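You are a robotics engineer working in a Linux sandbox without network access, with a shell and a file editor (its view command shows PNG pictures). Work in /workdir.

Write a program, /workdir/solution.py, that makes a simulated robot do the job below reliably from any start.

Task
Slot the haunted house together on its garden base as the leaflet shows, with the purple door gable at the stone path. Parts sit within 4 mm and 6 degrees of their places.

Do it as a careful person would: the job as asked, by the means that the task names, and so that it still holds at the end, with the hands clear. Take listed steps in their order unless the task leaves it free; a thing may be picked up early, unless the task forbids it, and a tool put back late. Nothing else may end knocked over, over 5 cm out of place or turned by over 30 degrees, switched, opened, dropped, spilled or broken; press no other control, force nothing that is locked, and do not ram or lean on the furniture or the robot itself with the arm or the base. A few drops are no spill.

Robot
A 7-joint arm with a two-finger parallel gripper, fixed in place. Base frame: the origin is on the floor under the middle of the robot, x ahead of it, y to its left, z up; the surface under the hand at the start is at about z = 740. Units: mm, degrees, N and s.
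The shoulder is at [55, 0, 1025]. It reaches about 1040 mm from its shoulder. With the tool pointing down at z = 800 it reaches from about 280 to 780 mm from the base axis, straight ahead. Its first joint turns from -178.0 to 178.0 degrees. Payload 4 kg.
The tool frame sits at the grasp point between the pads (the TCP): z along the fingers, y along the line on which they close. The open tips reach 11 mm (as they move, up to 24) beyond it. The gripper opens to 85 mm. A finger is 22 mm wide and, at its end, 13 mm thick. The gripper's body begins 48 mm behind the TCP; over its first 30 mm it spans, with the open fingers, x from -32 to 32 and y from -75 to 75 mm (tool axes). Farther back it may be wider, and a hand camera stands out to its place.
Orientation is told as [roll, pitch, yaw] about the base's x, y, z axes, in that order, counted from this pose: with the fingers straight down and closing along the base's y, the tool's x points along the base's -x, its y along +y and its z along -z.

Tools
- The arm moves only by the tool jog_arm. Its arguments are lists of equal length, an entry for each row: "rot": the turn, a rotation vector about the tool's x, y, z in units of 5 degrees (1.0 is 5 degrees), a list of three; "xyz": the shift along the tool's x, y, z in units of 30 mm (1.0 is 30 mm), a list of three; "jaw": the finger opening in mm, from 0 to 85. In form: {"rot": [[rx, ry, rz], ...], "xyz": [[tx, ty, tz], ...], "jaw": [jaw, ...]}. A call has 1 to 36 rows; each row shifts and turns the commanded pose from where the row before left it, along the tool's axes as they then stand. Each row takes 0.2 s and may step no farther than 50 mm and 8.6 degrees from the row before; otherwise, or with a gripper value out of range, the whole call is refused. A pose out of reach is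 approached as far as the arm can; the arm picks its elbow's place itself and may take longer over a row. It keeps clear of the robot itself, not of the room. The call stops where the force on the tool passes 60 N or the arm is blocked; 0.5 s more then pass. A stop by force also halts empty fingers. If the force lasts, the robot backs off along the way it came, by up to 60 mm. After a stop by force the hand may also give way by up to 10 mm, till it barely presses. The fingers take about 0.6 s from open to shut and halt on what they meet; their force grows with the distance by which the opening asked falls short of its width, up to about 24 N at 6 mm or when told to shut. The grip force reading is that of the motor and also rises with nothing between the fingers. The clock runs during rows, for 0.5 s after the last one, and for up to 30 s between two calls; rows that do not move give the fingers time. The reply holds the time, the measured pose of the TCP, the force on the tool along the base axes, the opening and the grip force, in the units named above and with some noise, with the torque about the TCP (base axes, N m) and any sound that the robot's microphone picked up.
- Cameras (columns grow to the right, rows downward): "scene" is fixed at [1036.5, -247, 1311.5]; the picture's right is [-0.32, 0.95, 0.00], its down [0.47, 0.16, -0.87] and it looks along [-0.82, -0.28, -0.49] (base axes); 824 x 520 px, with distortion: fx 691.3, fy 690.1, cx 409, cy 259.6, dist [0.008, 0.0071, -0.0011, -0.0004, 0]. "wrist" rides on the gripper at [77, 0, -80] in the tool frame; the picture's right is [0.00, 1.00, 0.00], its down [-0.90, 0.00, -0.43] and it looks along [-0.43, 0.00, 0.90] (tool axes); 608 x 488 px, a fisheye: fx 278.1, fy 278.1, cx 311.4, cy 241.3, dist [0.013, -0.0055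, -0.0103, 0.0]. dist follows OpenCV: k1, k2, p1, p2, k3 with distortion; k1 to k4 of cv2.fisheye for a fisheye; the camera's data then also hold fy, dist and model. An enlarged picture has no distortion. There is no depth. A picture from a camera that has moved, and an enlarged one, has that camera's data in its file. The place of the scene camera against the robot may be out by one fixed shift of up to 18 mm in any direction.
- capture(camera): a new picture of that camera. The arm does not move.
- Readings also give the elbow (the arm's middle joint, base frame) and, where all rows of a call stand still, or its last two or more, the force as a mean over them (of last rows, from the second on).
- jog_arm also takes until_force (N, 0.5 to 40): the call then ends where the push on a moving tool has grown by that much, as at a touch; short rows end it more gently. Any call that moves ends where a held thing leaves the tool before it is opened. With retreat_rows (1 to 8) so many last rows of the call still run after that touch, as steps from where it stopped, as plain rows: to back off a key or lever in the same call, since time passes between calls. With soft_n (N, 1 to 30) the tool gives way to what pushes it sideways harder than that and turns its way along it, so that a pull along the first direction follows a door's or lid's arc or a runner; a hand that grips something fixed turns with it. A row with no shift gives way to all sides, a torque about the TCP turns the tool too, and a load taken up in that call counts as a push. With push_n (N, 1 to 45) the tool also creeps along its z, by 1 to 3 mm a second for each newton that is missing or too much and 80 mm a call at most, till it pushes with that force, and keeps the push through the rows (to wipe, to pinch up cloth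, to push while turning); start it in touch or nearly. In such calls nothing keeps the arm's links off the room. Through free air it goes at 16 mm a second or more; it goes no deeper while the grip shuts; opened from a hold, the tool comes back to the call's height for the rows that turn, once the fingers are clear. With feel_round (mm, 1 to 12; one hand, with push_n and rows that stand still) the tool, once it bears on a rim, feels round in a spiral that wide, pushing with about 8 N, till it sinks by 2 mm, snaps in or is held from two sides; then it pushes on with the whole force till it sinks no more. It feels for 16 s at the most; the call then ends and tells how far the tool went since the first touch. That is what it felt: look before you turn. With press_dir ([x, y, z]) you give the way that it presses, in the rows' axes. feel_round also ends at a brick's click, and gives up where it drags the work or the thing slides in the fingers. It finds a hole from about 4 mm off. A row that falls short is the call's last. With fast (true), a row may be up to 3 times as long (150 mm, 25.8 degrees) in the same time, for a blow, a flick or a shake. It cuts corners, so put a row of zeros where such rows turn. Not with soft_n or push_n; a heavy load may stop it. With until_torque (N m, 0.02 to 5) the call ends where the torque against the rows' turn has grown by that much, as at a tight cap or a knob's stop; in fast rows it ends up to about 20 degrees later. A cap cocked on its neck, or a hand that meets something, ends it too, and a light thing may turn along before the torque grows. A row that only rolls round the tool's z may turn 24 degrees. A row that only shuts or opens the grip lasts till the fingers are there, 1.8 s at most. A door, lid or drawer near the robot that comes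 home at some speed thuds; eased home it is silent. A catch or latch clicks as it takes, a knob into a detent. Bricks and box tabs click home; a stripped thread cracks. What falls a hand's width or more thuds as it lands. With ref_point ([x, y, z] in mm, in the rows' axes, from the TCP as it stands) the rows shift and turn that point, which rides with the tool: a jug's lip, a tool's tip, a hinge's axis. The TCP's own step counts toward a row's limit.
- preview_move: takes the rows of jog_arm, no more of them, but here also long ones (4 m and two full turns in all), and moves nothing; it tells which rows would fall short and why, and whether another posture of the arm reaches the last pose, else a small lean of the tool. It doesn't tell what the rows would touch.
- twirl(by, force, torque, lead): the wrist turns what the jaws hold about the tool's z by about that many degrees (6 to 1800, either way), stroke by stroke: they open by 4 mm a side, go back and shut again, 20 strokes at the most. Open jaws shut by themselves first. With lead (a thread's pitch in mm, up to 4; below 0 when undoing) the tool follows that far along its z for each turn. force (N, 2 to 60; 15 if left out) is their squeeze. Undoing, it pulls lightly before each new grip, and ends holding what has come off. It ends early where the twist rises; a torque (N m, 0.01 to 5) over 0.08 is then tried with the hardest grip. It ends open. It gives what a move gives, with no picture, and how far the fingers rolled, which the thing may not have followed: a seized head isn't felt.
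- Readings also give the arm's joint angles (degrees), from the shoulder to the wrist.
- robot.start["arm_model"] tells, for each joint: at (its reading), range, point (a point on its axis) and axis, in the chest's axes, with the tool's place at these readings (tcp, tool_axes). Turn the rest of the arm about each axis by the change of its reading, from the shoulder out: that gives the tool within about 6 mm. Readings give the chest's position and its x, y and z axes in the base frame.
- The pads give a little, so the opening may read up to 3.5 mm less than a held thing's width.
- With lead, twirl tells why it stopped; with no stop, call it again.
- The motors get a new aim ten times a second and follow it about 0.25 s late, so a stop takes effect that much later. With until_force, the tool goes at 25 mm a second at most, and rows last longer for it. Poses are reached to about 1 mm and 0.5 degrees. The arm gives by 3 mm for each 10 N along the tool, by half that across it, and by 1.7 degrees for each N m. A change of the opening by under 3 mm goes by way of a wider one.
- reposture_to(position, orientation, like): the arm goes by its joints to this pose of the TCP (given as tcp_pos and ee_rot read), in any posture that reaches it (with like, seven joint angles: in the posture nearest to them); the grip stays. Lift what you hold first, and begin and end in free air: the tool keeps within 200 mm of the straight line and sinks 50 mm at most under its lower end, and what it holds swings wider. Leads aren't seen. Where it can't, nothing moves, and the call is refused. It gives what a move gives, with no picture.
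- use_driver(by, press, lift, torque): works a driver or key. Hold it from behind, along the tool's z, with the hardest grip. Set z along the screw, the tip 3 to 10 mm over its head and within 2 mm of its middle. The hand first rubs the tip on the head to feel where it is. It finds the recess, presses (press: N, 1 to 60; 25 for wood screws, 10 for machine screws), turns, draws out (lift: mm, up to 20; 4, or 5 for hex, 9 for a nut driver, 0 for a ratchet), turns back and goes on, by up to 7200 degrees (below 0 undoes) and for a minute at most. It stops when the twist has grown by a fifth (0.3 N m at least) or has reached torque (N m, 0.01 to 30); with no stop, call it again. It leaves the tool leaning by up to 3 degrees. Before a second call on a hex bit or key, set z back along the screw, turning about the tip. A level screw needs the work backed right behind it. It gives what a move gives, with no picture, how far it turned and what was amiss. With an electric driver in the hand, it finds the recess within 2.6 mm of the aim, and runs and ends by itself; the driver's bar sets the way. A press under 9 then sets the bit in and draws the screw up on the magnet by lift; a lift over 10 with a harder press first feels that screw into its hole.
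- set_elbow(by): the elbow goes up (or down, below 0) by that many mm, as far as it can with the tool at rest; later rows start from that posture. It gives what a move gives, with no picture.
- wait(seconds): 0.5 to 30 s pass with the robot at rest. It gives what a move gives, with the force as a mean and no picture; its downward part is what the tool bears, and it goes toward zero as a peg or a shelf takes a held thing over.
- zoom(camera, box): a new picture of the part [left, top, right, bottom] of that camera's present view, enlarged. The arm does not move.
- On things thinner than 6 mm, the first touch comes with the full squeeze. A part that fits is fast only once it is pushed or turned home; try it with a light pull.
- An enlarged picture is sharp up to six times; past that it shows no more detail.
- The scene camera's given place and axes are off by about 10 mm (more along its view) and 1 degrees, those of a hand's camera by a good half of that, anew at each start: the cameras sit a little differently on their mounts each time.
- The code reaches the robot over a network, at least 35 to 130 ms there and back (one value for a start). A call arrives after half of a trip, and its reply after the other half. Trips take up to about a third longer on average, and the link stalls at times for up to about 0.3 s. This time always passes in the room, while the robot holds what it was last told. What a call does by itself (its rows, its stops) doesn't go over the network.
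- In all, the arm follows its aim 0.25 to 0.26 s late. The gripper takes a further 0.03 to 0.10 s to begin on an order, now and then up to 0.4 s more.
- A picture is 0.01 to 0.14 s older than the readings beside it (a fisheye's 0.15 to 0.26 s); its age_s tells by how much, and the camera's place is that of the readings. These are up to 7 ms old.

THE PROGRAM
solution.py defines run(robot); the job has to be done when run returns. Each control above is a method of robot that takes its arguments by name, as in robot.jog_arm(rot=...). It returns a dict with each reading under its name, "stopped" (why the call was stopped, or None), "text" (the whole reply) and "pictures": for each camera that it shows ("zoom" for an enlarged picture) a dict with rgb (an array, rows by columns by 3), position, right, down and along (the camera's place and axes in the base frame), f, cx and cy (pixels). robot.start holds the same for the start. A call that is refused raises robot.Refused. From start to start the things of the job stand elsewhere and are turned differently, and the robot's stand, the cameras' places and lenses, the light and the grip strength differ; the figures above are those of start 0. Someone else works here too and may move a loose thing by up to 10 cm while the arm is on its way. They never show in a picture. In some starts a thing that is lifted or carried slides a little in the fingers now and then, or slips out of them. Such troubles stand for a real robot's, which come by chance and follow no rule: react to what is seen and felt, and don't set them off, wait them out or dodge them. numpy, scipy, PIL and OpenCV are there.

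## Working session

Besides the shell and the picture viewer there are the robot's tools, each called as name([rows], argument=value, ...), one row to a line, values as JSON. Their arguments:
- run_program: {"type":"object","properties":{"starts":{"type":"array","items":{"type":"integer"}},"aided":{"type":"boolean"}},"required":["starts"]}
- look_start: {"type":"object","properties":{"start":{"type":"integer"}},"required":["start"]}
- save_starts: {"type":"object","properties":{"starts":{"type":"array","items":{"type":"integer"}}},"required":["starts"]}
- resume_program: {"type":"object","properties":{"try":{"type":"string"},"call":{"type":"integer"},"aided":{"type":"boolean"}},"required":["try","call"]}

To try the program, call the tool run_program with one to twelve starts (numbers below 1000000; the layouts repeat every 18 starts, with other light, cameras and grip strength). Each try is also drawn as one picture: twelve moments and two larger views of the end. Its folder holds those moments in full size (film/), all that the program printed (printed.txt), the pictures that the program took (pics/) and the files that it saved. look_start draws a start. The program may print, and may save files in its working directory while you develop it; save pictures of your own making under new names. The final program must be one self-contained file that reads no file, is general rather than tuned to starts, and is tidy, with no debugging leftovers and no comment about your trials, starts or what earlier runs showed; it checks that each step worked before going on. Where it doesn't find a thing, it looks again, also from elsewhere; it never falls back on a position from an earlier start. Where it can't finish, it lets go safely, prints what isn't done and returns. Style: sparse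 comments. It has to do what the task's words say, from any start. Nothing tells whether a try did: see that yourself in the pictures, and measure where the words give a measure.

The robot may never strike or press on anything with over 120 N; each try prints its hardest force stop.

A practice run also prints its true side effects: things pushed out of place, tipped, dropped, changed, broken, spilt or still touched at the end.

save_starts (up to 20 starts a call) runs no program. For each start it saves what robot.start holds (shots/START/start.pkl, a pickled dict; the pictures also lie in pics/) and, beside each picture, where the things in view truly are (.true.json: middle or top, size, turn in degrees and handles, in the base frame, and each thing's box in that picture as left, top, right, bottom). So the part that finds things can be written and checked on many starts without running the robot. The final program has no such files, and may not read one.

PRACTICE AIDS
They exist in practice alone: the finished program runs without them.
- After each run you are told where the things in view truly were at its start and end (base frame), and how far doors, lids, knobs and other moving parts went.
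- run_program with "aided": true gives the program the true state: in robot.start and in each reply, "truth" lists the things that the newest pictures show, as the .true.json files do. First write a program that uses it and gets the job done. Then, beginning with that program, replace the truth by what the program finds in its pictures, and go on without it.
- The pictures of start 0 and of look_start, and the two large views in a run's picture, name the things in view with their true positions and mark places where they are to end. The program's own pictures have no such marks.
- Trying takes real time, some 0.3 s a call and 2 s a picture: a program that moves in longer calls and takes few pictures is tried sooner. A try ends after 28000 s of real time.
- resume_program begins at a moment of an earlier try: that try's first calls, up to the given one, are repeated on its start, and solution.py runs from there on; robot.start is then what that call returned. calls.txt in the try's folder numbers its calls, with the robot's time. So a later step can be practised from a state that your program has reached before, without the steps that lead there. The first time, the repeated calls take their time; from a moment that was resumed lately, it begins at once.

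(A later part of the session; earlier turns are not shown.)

```bash
cd /workdir && cat dev/job.py
```

```text
# ---------------------------------------------------------------- grasps and places

Grasp = namedtuple('Grasp', 'tool width opening way')
Place = namedtuple('Place', 'stand local depth stage')
FACES, EDGES, SCOOP = range(3)
SEATED, RACKED, LOOSE = range(3)
COST = SCORE = itemgetter(0)

STEPS = ['window gable', 'door gable', 'side', 'side', 'roof', 'ghost', 'tree']
RACKS = [[('window gable', 75, 0), ('tree', 0, 0), ('side', -75, -11.5)],
         [('door gable', 75, 0), ('side', 0, -11.5), ('ghost', -75, 0)]]
HOUSE = flat(-28, 18, 0)
SEATS = {**{kind: [flat(x, y, 0)] for kind, (x, y, _) in SLOTS.items()},
         'roof': [HOUSE @ flat(0, 0, 55.9, yaw) for yaw in (0, 180)],
         'side': [HOUSE @ flat(x, 0, 0, yaw) for x in (-42, 42) for yaw in (90, -90)]}
SEAT_DEPTH = {'side': 80, 'roof': 8}
SLOT_DEPTH = 11.5
# Where the fingertips may reach to on a part's faces, and the point of the tool's z about which it leans.
GABLE_TIPS = [(0, 69, 6), (0, 107, 20), (22, 78, 25), (-22, 78, 25)]
TIPS = {'window gable': GABLE_TIPS, 'door gable': GABLE_TIPS, 'side': [(0, 41, 9), (0, 57, 20), (30, 50, 25), (-30, 50, 25)],
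        'roof': [(0, 69, 0)], 'ghost': [(0, 18, 6), (0, 41, 20)], 'tree': [(0, 37, 6), (0, 74, 20)]}
# Where a plate has edges for both pads: the middle, the way across, the width, and a shift for leaning fingers.
GABLE_SPANS = [(53.5, 35.4, 0, 70.7, -6.5), (-53.5, 35.4, 0, 70.7, 6.5), (0, -13.5, 90, 40, 7), (0, 83.2, 90, 79.4, -8)]
SPANS = {'window gable': GABLE_SPANS, 'door gable': GABLE_SPANS,
         'side': [(x, 35, 0, 70, -x / 10) for x in (0, 22, -22, 52, -52)],
         'ghost': [(0, 22, 0, 66.9, 0), (0, 8, 90, 34, -6), (0, 47, 90, 29.5, -6), (0, -13.5, 90, 22, 7)],
         'tree': [(0, 25, 90, 13.5, 0), (0, -13.5, 90, 22, 7)]}
EDGE_LEANS = (0, 28, -28, 44, -44)
SCOOP_SLOPE, SCOOP_RUN, OVERHANG = 40, 4, 21
FREE_SPOTS = {'base': [(0, 15), (30, -10), (60, -10), (85, -10), (10, -55), (-60, -55), (60, 62)],
              'rack': [(x, y) for x in (-35, 0, 35) for y in (-50, -37, 37, 50)]}


def grasps(part, way):
    """The holds of one sort: to set a part in, to lay a fallen one down better, or to scoop up a lying plate."""
    if way == FACES:
        width, most = 20 if part.kind == 'roof' else 4, 56 if part.fallen else 32
        return [Grasp(flat(x, 0, z + 25, yaw) @ DOWN @ pose((0, 0, pivot), (0, lean, 0)) @ pose((0, 0, -pivot)),
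                      width, width + (20 if part.stage == LOOSE else 28), way)
                for x, z, pivot in TIPS[part.kind][:None if part.stage == LOOSE else 1]
                for yaw in range(0, 360, 90 if part.kind == 'roof' else 180) for lean in range(-most, most + 1, 4)]
    if way == EDGES and part.kind == 'roof':
        return [Grasp(flat(0, 0, 89, yaw) @ DOWN @ pose(turn=(0, lean, 0)) @ pose((0, 0, 7 - tip_of(40))), 20, 40, way)
                for lean in range(64, 112, 4) for yaw in (0, 180)]
    if way == EDGES:
        holds = []
        for lean, (x, z, across, width, shift), face, yaw in product(EDGE_LEANS, SPANS.get(part.kind, []), (0, 180), (0, 180)):
            side, opening = np.sign(lean), min(width + 11, 85)
            spot = flat(x, 0, z) @ UPRIGHT @ flat(0, 0, 0, across) @ pose((shift * abs(side), 0, 0), (face, 0, 0))
            holds.append(Grasp(spot @ flat(0, 0, 0, yaw) @ pose((lean / 10 - 4.4 * side, 0, 2), (0, lean, 0))
                               @ pose((11 * side, 0, -tip_of(opening))), width, opening, way))
        return holds
    return [Grasp(flat(0, 0, part.corners[:, 2].max() - depth + 25, yaw) @ DOWN, 4, 22, way)
            for depth in (20, 14, 9.5) for yaw in (0, 180) if part.kind != 'roof']


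def fingertips(frame, step, heel=False):
    """Poses of the shut hand with its tips, or just their lower edge, on the origin of a level frame."""
    most = 48 if heel else 36
    return [frame @ flat(0, 0, 0 if heel else abs(lean) / 5.5, yaw) @ DOWN @ pose(turn=(0, lean, 0))
            @ pose((11 * np.sign(lean) * heel, 0, -tip_of(0)))
            for yaw, lean in product(range(0, 360, step), range(-most, most + 1, 12))]


def propped(part, T, share=1.0):
    """A lying plate's pose when it has been tipped about its foot, by this share of the way to the scoop's slope."""
    up = np.sign(T[2, 1])
    foot = np.array([0, -2 * up, part.corners[:, 2].min()])
    angle = share * (SCOOP_SLOPE - np.degrees(np.arcsin(T[2, 2])))
    return T @ pose(foot, (-up * angle, 0, 0)) @ pose(-foot)


def scooping(part, T, grasp, share):
    """The tool's pose, at its final slope, with the end of the lying plate between the pads."""
    end, final = (0, -2 * np.sign(T[2, 1]), part.corners[:, 2].max()), propped(part, T)
    return pose(carry(propped(part, T, share), end) - carry(final, end)) @ final @ grasp.tool


def way_in(part, T, grasp):
    """Where the open hand comes down on a part at T."""
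    if grasp.way != SCOOP:
        return T @ grasp.tool
    under = propped(part, T)[:3, 1] * np.sign(T[2, 1]) * (grasp.opening - grasp.width) / 2
    return pose(under + SCOOP_RUN * T[:3, 2]) @ scooping(part, T, grasp, 0)


def shortfall(part, place):
    """How far a part's lowest point is from where a place would have it, in the stand's axes."""
    foot = foot_of(part, place)
    return carry(inv(place.stand.T) @ part.T, foot) - carry(place.local, foot)


def foot_of(part, place):
    heights = carry(place.local, part.corners)[:, 2]
    return part.corners[heights < heights.min() + 1].mean(0)


class Part(Thing):
    def __init__(self, kind, local, rack=None):
        super().__init__(kind, local, rack)
        self.rack, self.slot, self.stage, self.fallen = rack, local, RACKED, False
        self.misses = self.laid = 0

    def sits_in(self, place, within=3):
        there = carry(place.stand.T @ place.local, self.corners)
        return norm(there - carry(self.T, self.corners)).max() < within


# ---------------------------------------------------------------- the job

LEVEL = [15, 15, 0, 0, 0, 10]
TRACE = []  #DEBUG


class Job:
    def __init__(self, robot):
        self.robot, self.arm, self.wrist = robot, Arm(robot), Camera()
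        self.whole = View(robot.start['pictures']['wrist'], self.wrist)
        self.world, self.parts, self.table = [], [], 740.0
        self.base = self.back = self.clearing = self.lost = None
        self.chance = np.random.default_rng(0)
        self.held = self.grasp = self.origin = self.first_hold = None

    # -- looking

    def picture(self, points=None):
        """A wrist picture: the whole view, or enlarged round these points."""
        blockers = hand_shape(self.arm.T, self.arm.now['opening'])
        if points is None:
            return View(self.robot.capture(camera='wrist')['pictures']['wrist'], self.wrist, blockers)
        size = self.whole.size
        uv = self.whole.project(points, self.arm.T @ self.arm.lens @ self.wrist.mount)
        low, high = np.clip([uv.min(0), uv.max(0)], size / 2 - 190, size / 2 + 190)
        half = max((high - low).max() / 2 + 8, 50)
        middle = np.clip((low + high) / 2, half, size - half)
        box = [int(v) for v in (*(middle - half), *(middle + half))]
        return View(self.robot.zoom(camera='wrist', box=box)['pictures']['zoom'], self.wrist, blockers)

    def close_up(self, thing, margin=10):
        points = np.vstack([carry(t.T, t.corners) for t in family(thing, self.world)])
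        return self.picture(np.vstack([points + margin * d for d in np.r_[np.eye(3)[:2], -np.eye(3)[:2]]]))

    def overlook(self, centre, out, aside, twist, lean=0, height=205):
        """Takes the hand to a viewpoint, given along and across the line from the shoulder to centre."""
        ray = flat(*centre[:2], self.table + THICK, bearing(centre[:2] - self.arm.shoulder[:2]))
        self.arm.travel(self.over(ray @ flat(out, aside, height, twist) @ DOWN @ pose(turn=(0, lean, 0)), REACH - 30))

    def place_by_colour(self, thing, views, centre, radius, turn=180, cell=4.0):
        """Shifts and turns a thing over the table to where its colours match best. Returns the score."""
        hinge, rows = thing.hinge, []
        for member in family(thing, self.world):
            some = patches(member.kind)
            if member is not thing:
                some = some[(some[:, 3] >= 0) & (some[:, 2] > 12)]
            rows.append(np.c_[carry(inv(hinge) @ member.T, some[:, :3]), some[:, 3]])
        found, score = search(views, np.vstack(rows), centre, hinge[2, 3], radius, turn, cell)
        thing.local = found @ inv(hinge) @ thing.T
        return score

    def refine(self, thing, views, spreads):
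        for spread in spreads:
            vote(views, thing, self.world, spread)
        return fit(views, thing, self.world, LEVEL, [2, 1.5, 1, 1])

    def find(self, thing, views, centre, radius, turn):
        """Searches the views for a thing that has kept its height and tilt."""
        before = thing.T
        score, share = self.place_by_colour(thing, views, centre, radius, turn), self.refine(thing, views, (14, 5))
        print(f'find {thing.kind} {score:.2f} {share:.2f}', vector_of(thing.T).round(1))  #DEBUG
        if score < 0.2 or share < 0.45:
            thing.local = before
        return thing.local is not before

    def seek(self, thing, radius, turn):
        """Looks for a thing from several viewpoints round its last known place."""
        centre = thing.T[:3, 3]
        for out, aside in [(-0.4, 0), (-0.3, 0.5), (-0.3, -0.5), (-0.8, 0), (0, 0.9), (0, -0.9)]:
            self.overlook(centre, out * radius, aside * radius, np.clip(self.arm.twist(self.arm.T), -90, 90), height=240)
            if self.find(thing, [self.picture()], centre, radius, turn):
                return
        raise Trouble(f'the {thing.kind} was not found')

    def relocate(self, thing):
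        """Measures a thing on the table again. Returns whether it was seen from here, about where it was expected."""
        before = thing.T
        share = self.refine(thing, [self.close_up(thing)], (5,))
        print(f'  relocate {thing.kind} {share:.2f}', vector_of(inv(before) @ thing.T).round(2))  #DEBUG
        if share > 0.5:
            return True
        thing.local = before
        if not self.find(thing, [self.picture()], before[:2, 3], 140, 84):
            self.seek(thing, 180, 84)
            return False
        return alike(before, thing.T)

    def reconcile(self, wide, close):
        """Measures the base from each viewpoint alone, and shifts the camera on the hand till they agree."""
        base, first, places = self.base, self.base.local, []
        for far, near in zip(wide, close):
            base.local = first
            self.place_by_colour(base, [far], first[:2, 3], 60, 6)
            fit([near], base, self.world, [10, 10, 15, 0, 0, 5], [12, 8, 4, 2])
            places.append(base.T[:3, 3])
        A = np.vstack([np.c_[-view.T[:3, :3], np.eye(3)] for view in close] + [np.c_[0.1 * np.eye(3), np.zeros((3, 3))]])
        x = np.linalg.lstsq(A, np.concatenate(places + [np.zeros(3)]), rcond=None)[0]
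        self.wrist.mount, base.local = pose(x[:3]), flat(*x[3:], bearing(first[:, 0]))

    def calibrate(self):
        """Looks at the base from five viewpoints, to measure it and the camera's place on the hand together."""
        arm, base = self.arm, self.base
        centre, wide, close, tools = base.T[:3, 3], [], [], []
        stations = [(-110, 110, 100), (-85, 80, 0, 0, 180), (-40, 0, 0, 22), (-85, -80, 0, 0, 180), (-110, -110, -100)]
        for station in stations[::1 if arm.twist(arm.T) > 0 else -1]:
            self.overlook(centre, *station)
            wide.append(self.picture())
            if not close:
                self.place_by_colour(base, wide, centre, 200)
            close.append(self.close_up(base, 20))
            tools.append(arm.T)
        arm.align(tools, [v.given for v in close])
        self.place_by_colour(base, wide, centre, 200)
        lawn = carry(base.T, [row[:3] for row in patches('base') if row[3] == COLOUR['green']])
        self.wrist.cast = np.median([tint(v.sample(v.project(lawn))) for v in wide], (0, 1)) - TINTS[COLOUR['green'], 0]
        self.reconcile(wide, close)
        share = fit(close, base, self.world, [20, 20, 15, 0, 0, 10], [12, 8, 4, 2, 1, 1], with_mount=True)
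        print('calib', round(share, 2), vector_of(base.T).round(2), vector_of(self.wrist.mount).round(2), arm.offset.round(2), self.wrist.cast.round(2))  #DEBUG
        if share > 0.72:
            return wide
        self.wrist.mount, self.wrist.cast = np.eye(4), 0
        base.local = flat(*base.T[:2, 3], centre[2], bearing(base.T[:, 0]))
        return None

    def survey(self):
        """Finds the base, both racks with their parts, and the roof."""
        arm, scene = self.arm, View(self.robot.start['pictures']['scene'], Camera())
        base = self.base = Thing('base', flat(0, 0, self.table + THICK))
        self.world.append(base)
        self.place_by_colour(base, [scene], arm.shoulder, 850, cell=8)
        arm.straighten()
        views = self.calibrate()
        for radius in (200, 500, 500):
            if not views:
                centre, views = base.T[:3, 3], []
                for aside in (-0.5, 0, 0.5):
                    self.overlook(centre, -150, aside * radius, 0, height=280)
                    views.append(self.picture())
                self.place_by_colour(base, views, centre, radius)
                views = self.calibrate()
        if not views:
            raise Trouble('the garden base was not found')
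        self.table, centre = base.T[2, 3] - THICK, base.T[:3, 3]
        racks = [Thing('rack', pose(centre)) for _ in RACKS]
        groups = [[rack] + [Part(kind, flat(0, y, z), rack) for kind, y, z in load] for rack, load in zip(racks, RACKS)]
        for group in groups + [[Part('roof', flat(*centre[:2], self.table))]]:
            self.world += group
            if not self.find(group[0], views, centre, 450, 180):
                self.seek(group[0], 450, 180)
        self.parts = [thing for thing in self.world if isinstance(thing, Part)]
        # The racks flank the base and the leaflet stands behind it.
        self.back = flat(*centre[:2], self.table, bearing(racks[0].T[:3, 3] - racks[1].T[:3, 3]))
        if carry(inv(self.back), arm.shoulder)[1] > 0:
            self.back = self.back @ flat(0, 0, 0, 180)
        self.clearing = (inv(self.back) @ self.parts[-1].T)[:3, 3]

    def circle(self, centre, width):
        """Takes the hand to one viewpoint after another round a spot."""
        room = norm(centre[:2] - self.arm.shoulder[:2]) - 280
        for back, aside, lean in ((0.7 * width, width, 10), (1.5 * width, 0, 30), (0.7 * width, -width, 10), (20, 0, 0)):
            yield self.overlook(centre, -min(back, room), aside, 0, np.clip((room - back) / 4.5, 0, lean))

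    def sightings(self, part, views, centre, radius):
        """The poses at which these views may show a part, the likeliest first."""
        rest = [thing for thing in self.world if thing is not part]
< truncated lines 274-526 >
...3]
        spots = [spot for x, y in FREE_SPOTS[stand.kind] for spot in fingertips(flat(x, y, 0), 90)]
        spots.sort(key=lambda s: self.strain(raised(stand.T @ s, 30)) + 0.3 * norm(s[:2, 3]))
        relief = self.relief(stand)
        spot = next((s for s in spots if self.room_for(stand.T @ s, 20, relief)), None)
        if spot is None or arm.stretch(stand.T @ spot) > REACH:
            raise Trouble(f'the {stand.kind} is out of reach')
        print('slide', stand.kind, shift.round(1), vector_of(spot @ inv(DOWN)).round())  #DEBUG
        arm.jaw = 0
        if self.approach(stand, spot, 70):
            if arm.creep(raised(stand.T @ spot, -5), 3, 4) and arm.T[2, 3] < (stand.T @ spot)[2, 3] + 6:
                goal = pose(shift * (1 + 3 / norm(shift))) @ arm.aim
                arm.jog([arm.aim] * 4 + arm.path(arm.aim, goal, max(2, norm(shift) / 30), eased=False), push_n=6)
                stand.local = pose(shift) @ stand.local
            arm.move(raised(arm.aim, 15), 8)
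            arm.travel(self.over(arm.aim))
            self.relocate(stand)
        return True

    def headroom(self, part, T):
        """How far the tool has to rise from T for the fingertips to be well clear of a part."""
        return carry(inv(upward(T)) @ part.T, part.corners)[:, 2].max() + 36

    def reach_for(self, kind):
        """Plans a move and brings the open hand over the part."""
        for _ in range(10):
            part, grasp, place = self.plan(kind)
            if not grasp:
                return part, None, None
            stand, take = part.parent or part, way_in(part, part.T, grasp)
            if (self.draw_near(place.stand, raised(place.stand.T @ place.local @ grasp.tool, place.depth + 12))
                    or self.draw_near(stand, raised(take, 20))):
                continue
            self.arm.jaw = grasp.opening
            if self.approach(stand, inv(stand.T) @ take, self.headroom(part, take)):
                return part, grasp, place
        raise Trouble(f'the {kind} could not be approached')

    def drag(self, part):
        """Slides a part that the hand has no room to take, with the fingertips behind it or on it."""
        arm, options = self.arm, list(self.drags(part)) if part.stage == LOOSE and part.misses < 12 else []
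        if not options:
            raise Stuck(f'there is no room for the hand at the {part.kind}')
        _, T, press, shift = min(options, key=COST)
        print('drag', part.kind, len(options), round(_), 'press', press, shift.round(), vector_of(inv(part.hinge) @ T @ pose((0, 0, 25)) @ inv(DOWN)).round())  #DEBUG
        part.misses, arm.jaw = part.misses + 1, 0
        arm.travel(self.over(lifted(T, 40)))
        if not arm.creep(lifted(T, 25), 4):
            arm.creep(lifted(T, -8), 1.5, 2)
        print('  touch', (arm.T - T)[:3, 3].round(1))  #DEBUG
        self.lose(part)
        if arm.T[2, 3] < T[2, 3] + 20:
            goal = pose(shift * (1 + 6 / norm(shift))) @ arm.aim
            arm.jog([arm.aim] * 3 + arm.path(arm.aim, goal, 1.1, eased=False), push_n=press, press_dir=(-T[2, :3]).tolist())
            print('  dragged', (arm.T - T)[:3, 3].round(1), arm.now['contact_force'])  #DEBUG
            part.local = pose(shift) @ part.local
        arm.move(lifted(arm.aim, 25), 8)

    def pick(self, part, grasp):
        """Takes a part with the open hand that is over it, and lifts it a little."""
        arm, self.grasp, goal = self.arm, grasp, way_in(part, part.T, grasp)
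        above = lifted(goal, 0 if grasp.way == FACES else 7)
        blocked = arm.creep(above, 6)
        if not blocked:
            arm.settle(above, within=0.8, tries=5)
            if grasp.way != FACES and arm.creep(lifted(arm.aim, -9), 2, 1):
                blocked = (inv(goal) @ arm.T)[2, 3] < -3 - part.misses
                arm.aim = lifted(arm.aim, max((tip_of(grasp.opening) - tip_of(grasp.width)) * goal[2, 2] - 0.7, 0))
        print('  at grip', blocked, vector_of(inv(goal) @ arm.T).round(2), arm.now['contact_force'])  #DEBUG
        if not blocked and grasp.way == SCOOP:
            arm.follow([pose(-(SCOOP_RUN + 2) * part.T[:3, 2]) @ raised(goal, (arm.T - goal)[2, 3] + 0.5)])
            arm.grip(0)
            print('  pinch', arm.now['opening'], arm.now['gripper_force'], arm.now['contact_force'])  #DEBUG
            hook(self, part)  #DEBUG
            shift = pose(arm.aim[:3, 3] - scooping(part, part.T, grasp, 0.1)[:3, 3])
            arm.jog([shift @ scooping(part, part.T, grasp, share) for share in np.r_[0.15:1.05:12j]])
            part.local = arm.aim @ inv(grasp.tool)
        if not blocked:
            arm.grip(grasp.width - 9 if grasp.way == EDGES else 0)
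        if blocked or not self.gripping():
            part.misses += 1
            self.lose(part)
            raise Trouble(f'the grip missed the {part.kind}')
        print('  grip', arm.now['opening'], arm.now['gripper_force'], arm.now['contact_force'])  #DEBUG
        self.held, self.origin = part, Place(part.parent, part.local, SLOT_DEPTH, part.stage)
        part.put(part.T, arm)
        self.square_in_pads()
        self.first_hold = part.local
        self.measure_hold(moved=grasp.way == SCOOP)
        self.first_hold = part.local
        arm.creep(lifted(arm.aim, 17), 8, 4)
        self.measure_hold()
        if self.origin.stand and norm(carry(part.local @ inv(self.first_hold), (0, 0, 0))) > 8:
            raise Trouble(f'the {part.kind} slid in the fingers')

    def square_in_pads(self):
        """Puts the held part in the nearest pose that the flat pads allow."""
        hold = self.held.local
        k = np.argmax(abs(hold[1, :3]))
        square = np.cross(hold[:3, k] * np.sign(hold[1, k]), (0, 1, 0))
        centre = carry(hold, self.grasp.tool[:3, 3])
        self.held.local = pose(centre * (1, 0, 1), np.degrees(square)) @ pose(-centre) @ hold

    def gripping(self):
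        return abs(self.arm.now['opening'] - self.grasp.width) < min(0.14 * self.grasp.width + 1.5, 6)

    def check_grip(self):
        if not self.gripping():
            raise Trouble(f'the {self.held.kind} slipped')

    def measure_hold(self, moved=True):
        """Measures where the part is in the fingers, allowing for a slide since it was gripped."""
        self.check_grip()
        arm, part, before = self.arm, self.held, self.held.T
        seen = carry(before, part.corners[(carry(part.local, part.corners)[:, 0] > 5) | (self.grasp.way == EDGES)])
        view, holds = self.picture(np.vstack([seen, seen - (0, 0, 15)])), [part.local]
        hinge, reaches, within = upward(arm.T), [1.8, 1, 0.6, 0.5], 0.45
        if self.grasp.way == EDGES:
            hinge, slack, reaches = arm.T @ pose((0, 0, tip_of(self.grasp.width))), [2, 0.5, 1, 2, 4, 3], [4, 2, 1, 0.7]
        elif part.kind == 'roof':
            slack = [3] * 6
        else:
            slack, within = [0.3, 0.3, 3, 0.3, 0.3, 0.3] if moved else [1, 0.3, 0.2, 0.3, 0.3, 0.3], 0.1
        if moved and self.grasp.way != EDGES:
            bite = 25 - carry(self.first_hold, part.corners)[:, 2].min()
            holds = [inv(arm.T) @ lifted(arm.T, -slide) @ self.first_hold for slide in np.arange(-8, bite, 4)]
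        aside = [pose((x, 0, 0)) @ hold for hold in holds for x in (-7, 7)]
        loose, fits = (np.maximum(slack, [4, 0, 4, 0, 6, 0]), [4, 2, 1, 0.5]), [(0.35, part.local)]
        rounds = [(0, 0.8, holds, (slack, reaches)), (0.06, 0.5, holds, loose), (0.15, 0, aside, loose)]
        for doubt, enough, guesses, freedom in rounds:
            for guess in guesses:
                part.local = guess
                share = fit([view], part, self.world, *freedom, hinge, within=within)
                fits.append((share - doubt - 0.004 * norm(carry(part.T, part.middle) - carry(before, part.middle)), part.local))
            share, part.local = max(fits, key=SCORE)
            if share > enough:
                break
        print(f'  hold {share:.2f}', len(fits), np.round([f[0] for f in fits][:16], 2), vector_of(inv(hinge) @ part.T @ inv(before) @ hinge).round(2))  #DEBUG
        hook(self, part)  #DEBUG

    def insert(self, place):
        """Lowers the held part into a place until it is both felt and seen to be at the bottom."""
        arm, part, stand = self.arm, self.held, place.stand
        nudges, near, doubt = [0, 0, 0.8, -0.8, 1.5, -1.5], False, 0
        for _ in range(10):
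            self.check_grip()
            near = self.relocate(stand) if near else self.approach(stand, place.local @ inv(part.local), place.depth + 12)
            if not near:
                continue
            self.measure_hold()
            goal = stand.T @ place.local @ pose((0, nudges.pop(0), 0)) @ inv(part.local)
            entry = raised(goal, place.depth + 3)
            if arm.stretch(entry) > REACH + 4:
                raise Trouble(f'the place of the {part.kind} is out of reach')
            if not arm.creep(entry, 4):
                arm.settle(entry, carry(part.local, foot_of(part, place)))
            print('  entry', shortfall(part, place).round(2), turn_of(inv(stand.T @ place.local) @ part.T).round(2))  #DEBUG
            bottom = raised(arm.aim, goal[2, 3] - arm.T[2, 3])
            touched = place.depth > 30 and arm.creep(raised(bottom, 12), 4, 3) or arm.creep(raised(bottom, -7), 4, 1.5)
            print('  down', touched, shortfall(part, place).round(2), arm.now['contact_force'])  #DEBUG
            if touched:
                near = self.relocate(stand)
                self.measure_hold()
                miss = shortfall(part, place)
                print('  seated', near, miss.round(2))  #DEBUG
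                # The depth of the hold is seen least well, so a shortfall that repeats is put down to that.
                if near and norm(miss[:2]) < 3 + doubt / 2 and -7 < miss[2] < 5.5 + doubt:
                    return
                doubt = 3 if miss[2] < 8.5 else 0
            arm.move(raised(arm.aim, max(place.depth + 10 - shortfall(part, place)[2], 3)), 8)
            if not nudges:
                break
        raise Trouble(f'the {part.kind} would not go in')

    def release(self):
        arm, part = self.arm, self.held
        part.put(part.T, None)
        self.held = None
        arm.grip(min(self.grasp.opening, arm.now['opening'] + 20))
        arm.move(arm.drawn_in(lifted(arm.aim, max(self.headroom(part, arm.aim) + 4, 10)), REACH), 15)

    def leave_in(self, place):
        """Lets go of the part and checks that it stays."""
        arm, part = self.arm, self.held
        self.release()
        part.parent, part.local, part.stage = place.stand, place.local, place.stage
        across = part.T[:3, 1] * np.sign(part.T[:3, 1] @ (arm.shoulder - part.T[:3, 3]))
        upright = flat(*part.hinge[:3, 3], bearing(arm.aim[:, 1]) + 90) @ DOWN
        arm.travel(self.over(pose(60 * across) @ (upright if tilt_of(arm.aim) > 33 else arm.aim)))
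        self.relocate(place.stand)
        share = fit([self.close_up(part)], part, self.world, [1, 1, 1, 1.5, 1.5, 1], [3, 1.5, 1, 1])
        print(f'  check {share:.2f}', vector_of(inv(place.local) @ part.local).round(2))  #DEBUG
        if share > 0.45 and part.sits_in(place):
            part.local = place.local
        else:
            self.lose(part)

    def lay(self, place):
        """Carries a fallen part low over the table, and lays it down to be found and taken anew."""
        arm, part = self.arm, self.held
        goal = place.stand.T @ place.local @ inv(part.local)
        height = self.arch(arm.aim, goal, part, part.local, self.grasp.opening, self.relief(part))
        corners = [arm.aim, raised(arm.aim, height), raised(goal, height)]
        arm.follow([arm.drawn_in(T, REACH) for a, b in zip(corners, corners[1:]) for T in arm.path(a, b, 25)])
        arm.creep(raised(goal, 8), 4)
        arm.creep(raised(goal, -5), 2, 1.5)
        print('  laid', height, shortfall(part, place).round(2), arm.now['opening'])  #DEBUG
        self.release()
        part.laid += 1
        self.lose(part)

    def lose(self, part):
        part.put(part.T, None)
        self.world.remove(part)
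        self.lost, self.held, part.stage = part, None, LOOSE

    def empty_hand(self):
        """Puts a part that is still held back where it came from, and takes the open hand up."""
        arm, part = self.arm, self.held
        if part and self.origin.stand and self.gripping():
            try:
                if norm(shortfall(part, self.origin)) > 4:
                    self.insert(self.origin)
                return self.leave_in(self.origin)
            except Trouble as trouble:
                print(f'Setting the {part.kind} down:', trouble)
        if self.held and arm.now['opening'] > arm.jaw + 2:
            back = (self.origin.stand.T if self.origin.stand else np.eye(4)) @ self.origin.local @ inv(self.first_hold)
            arm.travel(self.over(back))
            arm.creep(arm.drawn_in(raised(back, -3), REACH), 4, 3)
            self.release()
            self.lose(part)
        elif self.held:
            self.lose(part)
        if self.grasp and arm.jaw < self.grasp.width:
            arm.grip(min(arm.now['opening'] + 20, 85))
        arm.travel(self.over(arm.aim))

    def undone(self):
        seated = [part.kind for part in self.parts if part.stage == SEATED]
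        return [kind for i, kind in enumerate(STEPS) if STEPS[:i + 1].count(kind) > seated.count(kind)]

    def advance(self):
        """Does the next thing: a part that has gone astray is found and brought back first."""
        if self.held or self.lost:
            self.empty_hand()
        if self.lost:
            return self.locate(self.lost)
        part, grasp, place = self.reach_for(self.undone()[0])
        if not grasp:
            return self.drag(part)
        self.pick(part, grasp)
        if grasp.way == EDGES:
            return self.lay(place)
        self.insert(place)
        self.leave_in(place)

    def assemble(self):
        setbacks = 0
        for _ in range(90):
            if not self.undone() or setbacks > 24:
                return
            try:
                self.advance()
            except Stuck:
                raise
            except (Trouble, self.robot.Refused) as trouble:
                print('Setback:', trouble)
                setbacks += 1

    def withdraw(self):
        """Sets down what is held, and takes the hand clear."""
        for _ in range(3):
            try:
                self.empty_hand()
                return self.overlook(self.base.T[:3, 3], -150, 0, 0, height=260)
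            except (Trouble, self.robot.Refused) as trouble:
                print('Setback:', trouble)


def run(robot):
    job = Job(robot)
    try:
        job.survey()
        job.assemble()
    except (Trouble, robot.Refused) as trouble:
        print('Stopped:', trouble)
    job.withdraw()
    print('Not in place: ' + ', '.join(job.undone()) if job.undone() else 'The house is together.')
```

```bash
cd /workdir && sed -n 270,530p dev/job.py
```

```text
    def sightings(self, part, views, centre, radius):
        """The poses at which these views may show a part, the likeliest first."""
        rest = [thing for thing in self.world if thing is not part]
        known, fits, decoys, best = [thing for thing in rest if isinstance(thing, Part)], [], [], 0
        expected = [part.T] + [place.stand.T @ place.local for place in self.places(part)]
        while best < 0.55 and len(decoys) < radius / 60:
            guesses = hunt(views, part.kind, known, self.relief(part), centre, radius, decoys)
            guesses += [(guesses[0][0], T) for T in expected if not decoys]
            decoys.append(carry(guesses[0][1], part.middle))
            for score, guess in guesses:
                part.local = guess
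                share = fit(views, part, rest + [part], [8, 8, 8, 12, 12, 12], [6, 4, 3, 2, 1.5, 1])
                fits += [(share + score, part.local)] * int(share > 0.3)
                best = max(best, share)
                TRACE.append((share, score, part.local))  #DEBUG
            print(f'hunt {part.kind}', ' '.join(f'{a:.2f}+{b:.2f}' for a, b, _ in TRACE[-len(guesses):]))  #DEBUG
        return [T for _, T in sorted(fits, key=SCORE, reverse=True)]

    def locate(self, part):
        """Finds a part that was dropped or is not as it was left, and notes how it stands or lies."""
        centre, last = np.r_[part.hinge[:2, 3], self.table - 2], part.T
        for radius in (150, 240, 400):
            views = [self.picture() for _ in self.circle(centre, 0.9 * radius)]
            for stand in self.world:
                before = stand.local
                if not isinstance(stand, Part) and self.refine(stand, views, (14, 5)) < 0.5:
                    stand.local = before
                    self.find(stand, views, before[:2, 3], 100, 30)
            for guess in self.sightings(part, views, centre, radius)[:2]:
                part.local = guess
                self.world.append(part)
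                if self.inspect(part, last):
                    self.lost = None
                    return
                self.world.remove(part)
        raise Stuck(f'the {part.kind} was not found again')

    def inspect(self, part, last):
        """Measures a loose part closely from all sides. Returns whether it is really there."""
        def match(guess):
            part.local = guess
            shares = [fit(close, part, self.world, [s] * 3 + [2 * s] * 3, [s / 1.5, s / 3, 1, 1]) for s in (20, 12, 6, 3)]
            return shares[-1], part.local

        centre = np.r_[part.hinge[:2, 3], self.table - 2]
        wide, close = zip(*[(self.picture(), self.close_up(part, 15)) for _ in self.circle(centre, 120)])
        fits = [match(part.local)]
        if fits[0][0] < 0.6:
            fits += [match(guess) for guess in self.sightings(part, wide, centre, 100)[:3]]
        share, part.local = max(fits, key=SCORE)
        print(f'inspect {part.kind} {share:.2f}', vector_of(part.hinge)[:3].round(1), part.T[:3, 1:3].T.round(2).tolist())  #DEBUG
        hook(self, part)  #DEBUG
        if share < 0.4:
            return False
        # Front and back look alike, so the smaller turn from the last known pose is taken.
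        if np.trace((inv(last) @ part.T)[:2, :2]) < 0:
            part.local = part.local @ flat(0, 0, 0, 180)
        part.stage, part.fallen = LOOSE, True
        for place in self.places(part):
            if part.sits_in(place):
                part.parent, part.local, part.stage = place.stand, place.local, place.stage
                break
        return True

    # -- planning

    def relief(self, *skip):
        return Relief([thing for thing in self.world if thing not in skip], self.base.T[:3, 3], self.table)

    def room_for(self, T, opening, relief):
        """Whether the hand can come down to T."""
        return all(relief.gaps(carry(lifted(T, height), hand_points(opening))).min() > 0 for height in (2, 25, 50, 80))

    def strain(self, T):
        """A cost that grows with the tool's tilt, towards the limits of the arm, and towards the leaflet."""
        stretch, twist, tilt = self.arm.stretch(T), abs(self.arm.twist(T)), tilt_of(T)
        _, behind, height = carry(inv(self.back) @ T, (0, 0, -self.arm.hand))
        return (1.5 * max(stretch - REACH + 25, 0) + 10 * max(stretch - REACH, 0) + 50 * (stretch > REACH)
                + 2 * max(330 - stretch, 0) + 0.05 * twist + 2 * max(twist - 140, 0) + 100 * max(twist - 170, 0)
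                + 10 * max(self.arm.bend(T) - 110, 0) + 0.5 * tilt + 3 * max(tilt - 50, 0)
                + (tilt > 25) * max(behind - 80 - 0.4 * height, 0))

    def takes(self, part, T, way, relief):
        """The grasps of one sort that suit a part at T, with their costs."""
        if way == SCOOP and (abs(T[2, 0]) > 0.14 or not -0.05 < T[2, 2] < 0.6):
            return
        for k, grasp in enumerate(grasps(part, way)):
            take = way_in(part, T, grasp)
            if tilt_of(take) > 60 or part.stage == LOOSE and self.arm.stretch(take) > REACH:
                continue
            later = [scooping(part, T, grasp, share) for share in (0.3, 1) if way == SCOOP]
            if all(self.room_for(P, grasp.opening, relief) for P in [take] + later):
                cost = self.strain(lifted(take, 20)) + self.chance.uniform(0, 25 * part.misses)
                if way == SCOOP:
                    cost += 0.1 * norm(carry(inv(self.back) @ take, (0, 0, -100))[:2])
                yield cost + k * (0.05 if way == FACES else 1) * (part.stage == LOOSE), grasp

    def places(self, part):
        """The slots in which a part can stand: its seats that are still free, and its place in the rack."""
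        taken = [p.local[:3, 3] for p in self.parts if p.kind == part.kind and p.stage == SEATED and p is not part]
        flips = [flat(0, 0, 0, yaw) for yaw in ((0, 180) if part.fallen else (0,))]
        return ([Place(self.base, seat @ flip, SEAT_DEPTH.get(part.kind, SLOT_DEPTH), SEATED)
                 for seat in SEATS[part.kind] for flip in flips if all(norm(seat[:3, 3] - p) > 20 for p in taken)]
                + [Place(part.rack, part.slot @ flip, SLOT_DEPTH, RACKED) for flip in flips if part.rack])

    def ledges(self, part, way, relief):
        """Places where a plate can lie with its top end over an edge and be taken in this way, with their costs."""
        lying = pose((0, OVERHANG, 2), (-90, 0, 0)) @ flat(0, 0, -part.corners[:, 2].max(), 180 * (part.T[2, 1] >= 0))
        foot = part.corners[(part.corners[:, 2] < part.corners[:, 2].min() + 1) & (abs(part.corners[:, 0]) < 35)]
        step = 12 if way == SCOOP else 30
        for stand, side in product([thing for thing in self.world if thing.kind in FREE_SPOTS], range(4)):
            along, out = stand.corners.max(0)[[side % 2, 1 - side % 2]]
            for x, yaw in product(np.linspace(8 - along, along - 8, int(2 * along / step)), step * np.arange(-3, 4)):
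                place = Place(stand, flat(0, 0, 0, 90 * side) @ flat(x, out, 0, yaw) @ lying, 0, LOOSE)
                there = stand.T @ place.local
                if (abs(yaw) < 40 and relief.gaps(carry(there, 1.04 * foot)).max() < 5
                        and relief.gaps(carry(there, 1.04 * part.skin)).min() > -1):
                    costs = [cost for cost, _ in self.takes(part, there, way, relief)]
                    if costs:
                        yield min(costs) + 0.3 * abs(yaw), place

    def perches(self, roof, relief):
        """Places where the roof can be set on one eave, so as to rock back onto both, with their costs."""
        side, spots = -np.sign(roof.T[2, 0]), sorted(product(range(-60, 61, 20), range(0, 41, 20), [0]), key=norm)
        for yaw in range(0, 360, 20):
            levels = (self.back @ flat(*(self.clearing + spot), yaw) for spot in spots)
            level = next((T for T in levels if relief.gaps(carry(T, roof.skin * (1.2, 1.2, 0))).min() > -1), None)
            for slope in (20, 30, 40) if level is not None else ():
                tipped = pose((62 * side, 0, 0), (0, slope * side, 0)) @ pose((-62 * side, 0, 0))
                yield slope, Place(self.base, inv(self.base.T) @ level @ tipped, 0, LOOSE)

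    def arch(self, a, b, part, hold, opening, relief):
        """How far above the line from a to b the hand and its load have to pass."""
        points = np.vstack([hand_points(opening), carry(hold, part.skin[::3])])
        return 12 - min(relief.gaps(carry(T, points)).min() for T in self.arm.path(a, b, 10, eased=False))

    def lays(self, part, way, relief):
        """The holds and places by which a fallen part can be got ready to be taken in this way."""
        takes = sorted(self.takes(part, part.T, EDGES, relief), key=COST)[:24]
        places = self.perches(part, relief) if part.kind == 'roof' else self.ledges(part, way, relief)
        for later, place in sorted(places, key=COST)[:60] if takes else []:
            for cost, grasp in takes:
                take, give = part.T @ grasp.tool, place.stand.T @ place.local @ grasp.tool
                if (tilt_of(give) < 50 and self.arm.stretch(give) < REACH and not alike(take, give)
                        and self.room_for(give, grasp.opening, relief)):
                    height = self.arch(take, give, part, inv(grasp.tool), grasp.opening, relief)
                    yield cost + later + self.strain(give) + 0.5 * height + 0.1 * norm((give - take)[:3, 3]), grasp, place

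    def moves(self, part):
        """The grasps and places by which a part can be brought on, the easiest first."""
        relief, options, onward = self.relief(part), [], []
        takes = [take for way in (FACES, SCOOP) for take in self.takes(part, part.T, way, relief)]
        for place, (cost, grasp) in product(self.places(part), takes):
            give = place.stand.T @ place.local @ grasp.tool
            if place.stage < part.stage and tilt_of(give) < 58 and self.room_for(give, grasp.opening, relief):
                backwards = part.kind in SLOTS and place.stage == SEATED and place.local[0, 0] < 0
                onward.append(self.strain(raised(give, place.depth + 12)) + 40 * place.stage + 120 * backwards)
                if part.kind == 'roof':
                    cost += 2 * tilt_of(give) + 25 * abs(grasp.tool[0, 1])
                options.append((cost + onward[-1], grasp, place))
        if part.stage == LOOSE and part.laid < 8:
            for way, toll in ((SCOOP, 60), (EDGES, 220)):
                toll += min(onward, default=0) + 80 * part.laid
                options += [(cost + toll, grasp, place) for cost, grasp, place in self.lays(part, way, relief)]
        return sorted(options, key=COST)

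    def shoves(self, part, heading, relief):
        """Poses of the shut fingers on the ground just behind a part, with their costs."""
        frame = flat(*carry(part.T, part.skin).mean(0)[:2], 0, heading)
        skin = carry(inv(frame) @ part.T, part.skin)
        rear = skin[abs(skin[:, 1]) < 12]
        rear = rear[rear[:, 0] < rear[:, 0].min() + 4]
        spot = frame @ pose((rear[:, 0].min() - 19, 0, 0))
        ground = -relief.gaps(carry(spot, list(product((-12, 0, 12), (-12, 0, 12), [0])))).min()
        return [(0.3 * self.strain(raised(T, 20)) + tilt_of(T), T, 2) for T in fingertips(raised(spot, ground), 90)
                if ground < min(rear[:, 2].max() - 2.5, self.table + THICK + 2) and self.room_for(T, 0, relief)]

    def drags(self, part):
        """Poses and presses of the shut fingers, and shifts that take a part towards open ground, with their costs."""
        def usable(T):
            return self.arm.stretch(T) < REACH and self.room_for(T, 0, relief)

        relief, whole, skin = self.relief(part), self.relief(), carry(part.T, part.skin)
        middle, downhill, tools = skin.mean(0), part.T[:3, 1] * np.sign(part.T[2, 1]), []
        for point in [middle] + [(middle + end) / 2 for end in skin[[*skin.argmin(0), *skin.argmax(0)]]]:
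            spot = skin[(skin[:, 2] - 3 * norm((skin - point)[:, :2])).argmax()]
            grade = min(30 + 400 * norm(part.T[2, ::2]), 150)
            tools += [(0.3 * self.strain(raised(T, 20)) + 0.5 * norm((spot - middle)[:2]) + grade, T, 6)
                      for T in fingertips(pose(spot), 30, heel=True) if usable(T)]
        around = np.array([carry(flat(0, 0, 0, yaw), (r, 0, 0)) for yaw in range(0, 360, 5) for r in range(20, 90, 10)])
        for heading in range(0, 360, 15):
            open_for, fitting = 0, sorted(tools + self.shoves(part, heading, whole), key=COST)
            for length in range(10, 100, 10):
                shift = carry(flat(0, 0, 0, heading), (length, 0, 0))
                bumps = np.mean(relief.gaps(skin + shift) < -3)
                fitting = list(dropwhile(lambda tool: not usable(pose(shift) @ tool[1]), fitting))
                if bumps > 0.04 or not fitting or open_for > 1:
                    break
                ways = any(any(self.takes(part, pose(shift) @ part.T, way, relief)) for way in (EDGES, SCOOP, FACES))
                open_for = (open_for + 1) * ways
                crowd = (middle[2] - skin[:, 2].min() - relief.gaps(middle + shift + around)).clip(0, 40).mean()
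                stretch = self.arm.stretch(pose(middle + shift) @ DOWN)
                brink = max(self.clearing[1] - carry(inv(self.back), middle + shift)[1], 0)
                cost, T, press = fitting[0]
                cost += 1000 * bumps + 10 * crowd + 8 * brink - 150 * open_for - 50 * downhill @ shift / length
                cost += max(stretch - REACH + 30, 340 - stretch, 0) + 0.1 * norm(middle + shift - self.base.T[:3, 3])
                yield cost + abs(length - 35) + self.chance.uniform(0, 25 * part.misses), T, press, shift

    def plan(self, kind):
        """The part of this kind to handle next, with how to hold it and where to put it, if there is a way."""
        waiting = [p for p in self.parts if p.kind == kind and p.stage != SEATED]
        waiting, options = [p for p in waiting if p.stage == max(q.stage for q in waiting)], []
        for part in waiting:
            for cost, grasp, place in self.moves(part)[:15]:
                take, give = way_in(part, part.T, grasp), place.stand.T @ place.local @ grasp.tool
                if not part.fallen or self.arm.can_pass([self.over(take), self.arm.drawn_in(take, REACH), self.over(take),
                                                         self.over(give), self.arm.drawn_in(give, REACH)]):
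                    options.append((cost, part, grasp, place))
                    print(f'plan {kind} cost {cost:.0f} stage {part.stage}>{place.stage} on {place.stand.kind} way {grasp.way} {grasp.width} at', grasp.tool[::2, 3].round(), 'tilt', round(tilt_of(take)), round(tilt_of(give)), 'stretch', round(self.arm.stretch(take)), round(self.arm.stretch(give)), 'twist', round(self.arm.twist(take)), round(self.arm.twist(give)))  #DEBUG
                    break
        return min(options, key=COST)[1:] if options else (waiting[0], None, None)

    def over(self, T, limit=REACH - 8):
        """T, or the pose above it at which the hand and its load clear everything on the way there."""
        top = max([self.table + THICK + 122] + [carry(t.T, t.corners)[:, 2].max() for t in self.world if t is not self.held])
        points = np.array([(x, 0, z) for x, z in ((-11, 30), (11, 30), (95, -70))], float)
        if self.held:
            points = np.vstack([points, carry(self.held.local, self.held.corners)])
        hang = max(-(points @ P[2, :3]).min() for P in self.arm.path(self.arm.aim, T, 200, eased=False))
        return self.arm.drawn_in(raised(T, max(0, top + hang + 14 - T[2, 3])), limit)

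    # -- handling

    def approach(self, stand, local, rise):
        """Comes down to rise above a tool pose that is given on a stand. False if the stand has been moved."""
        arm, before = self.arm, stand.T
        arm.travel(self.over(lifted(stand.T @ local, rise)))
        if isinstance(stand, Part) and stand.stage == LOOSE:
            return True
        if not self.relocate(stand):
            if not alike(before, stand.T):
                return False
            arm.travel(self.over(lifted(stand.T @ local, rise)))
        goal = arm.drawn_in(lifted(stand.T @ local, rise), REACH)
        if arm.aim[2, 3] - goal[2, 3] < 8:
            return True
        if arm.creep(goal, 5):
            arm.move(raised(arm.aim, 15), 8)
        return self.relocate(stand)

    def draw_near(self, stand, T):
        """If the tool pose T on a stand is out of reach, slides the stand closer under the fingertips."""
        arm = self.arm
        if arm.stretch(T) <= REACH or stand.kind not in FREE_SPOTS:
            return False
        shift = arm.drawn_in(T, REACH - 6)[:3, 3] - T[:3, 3]
        spots = [spot for x, y in FREE_SPOTS[stand.kind] for spot in fingertips(flat(x, y, 0), 90)]
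        spots.sort(key=lambda s: self.strain(raised(stand.T @ s, 30)) + 0.3 * norm(s[:2, 3]))
        relief = self.relief(stand)
        spot = next((s for s in spots if self.room_for(stand.T @ s, 20, relief)), None)
```

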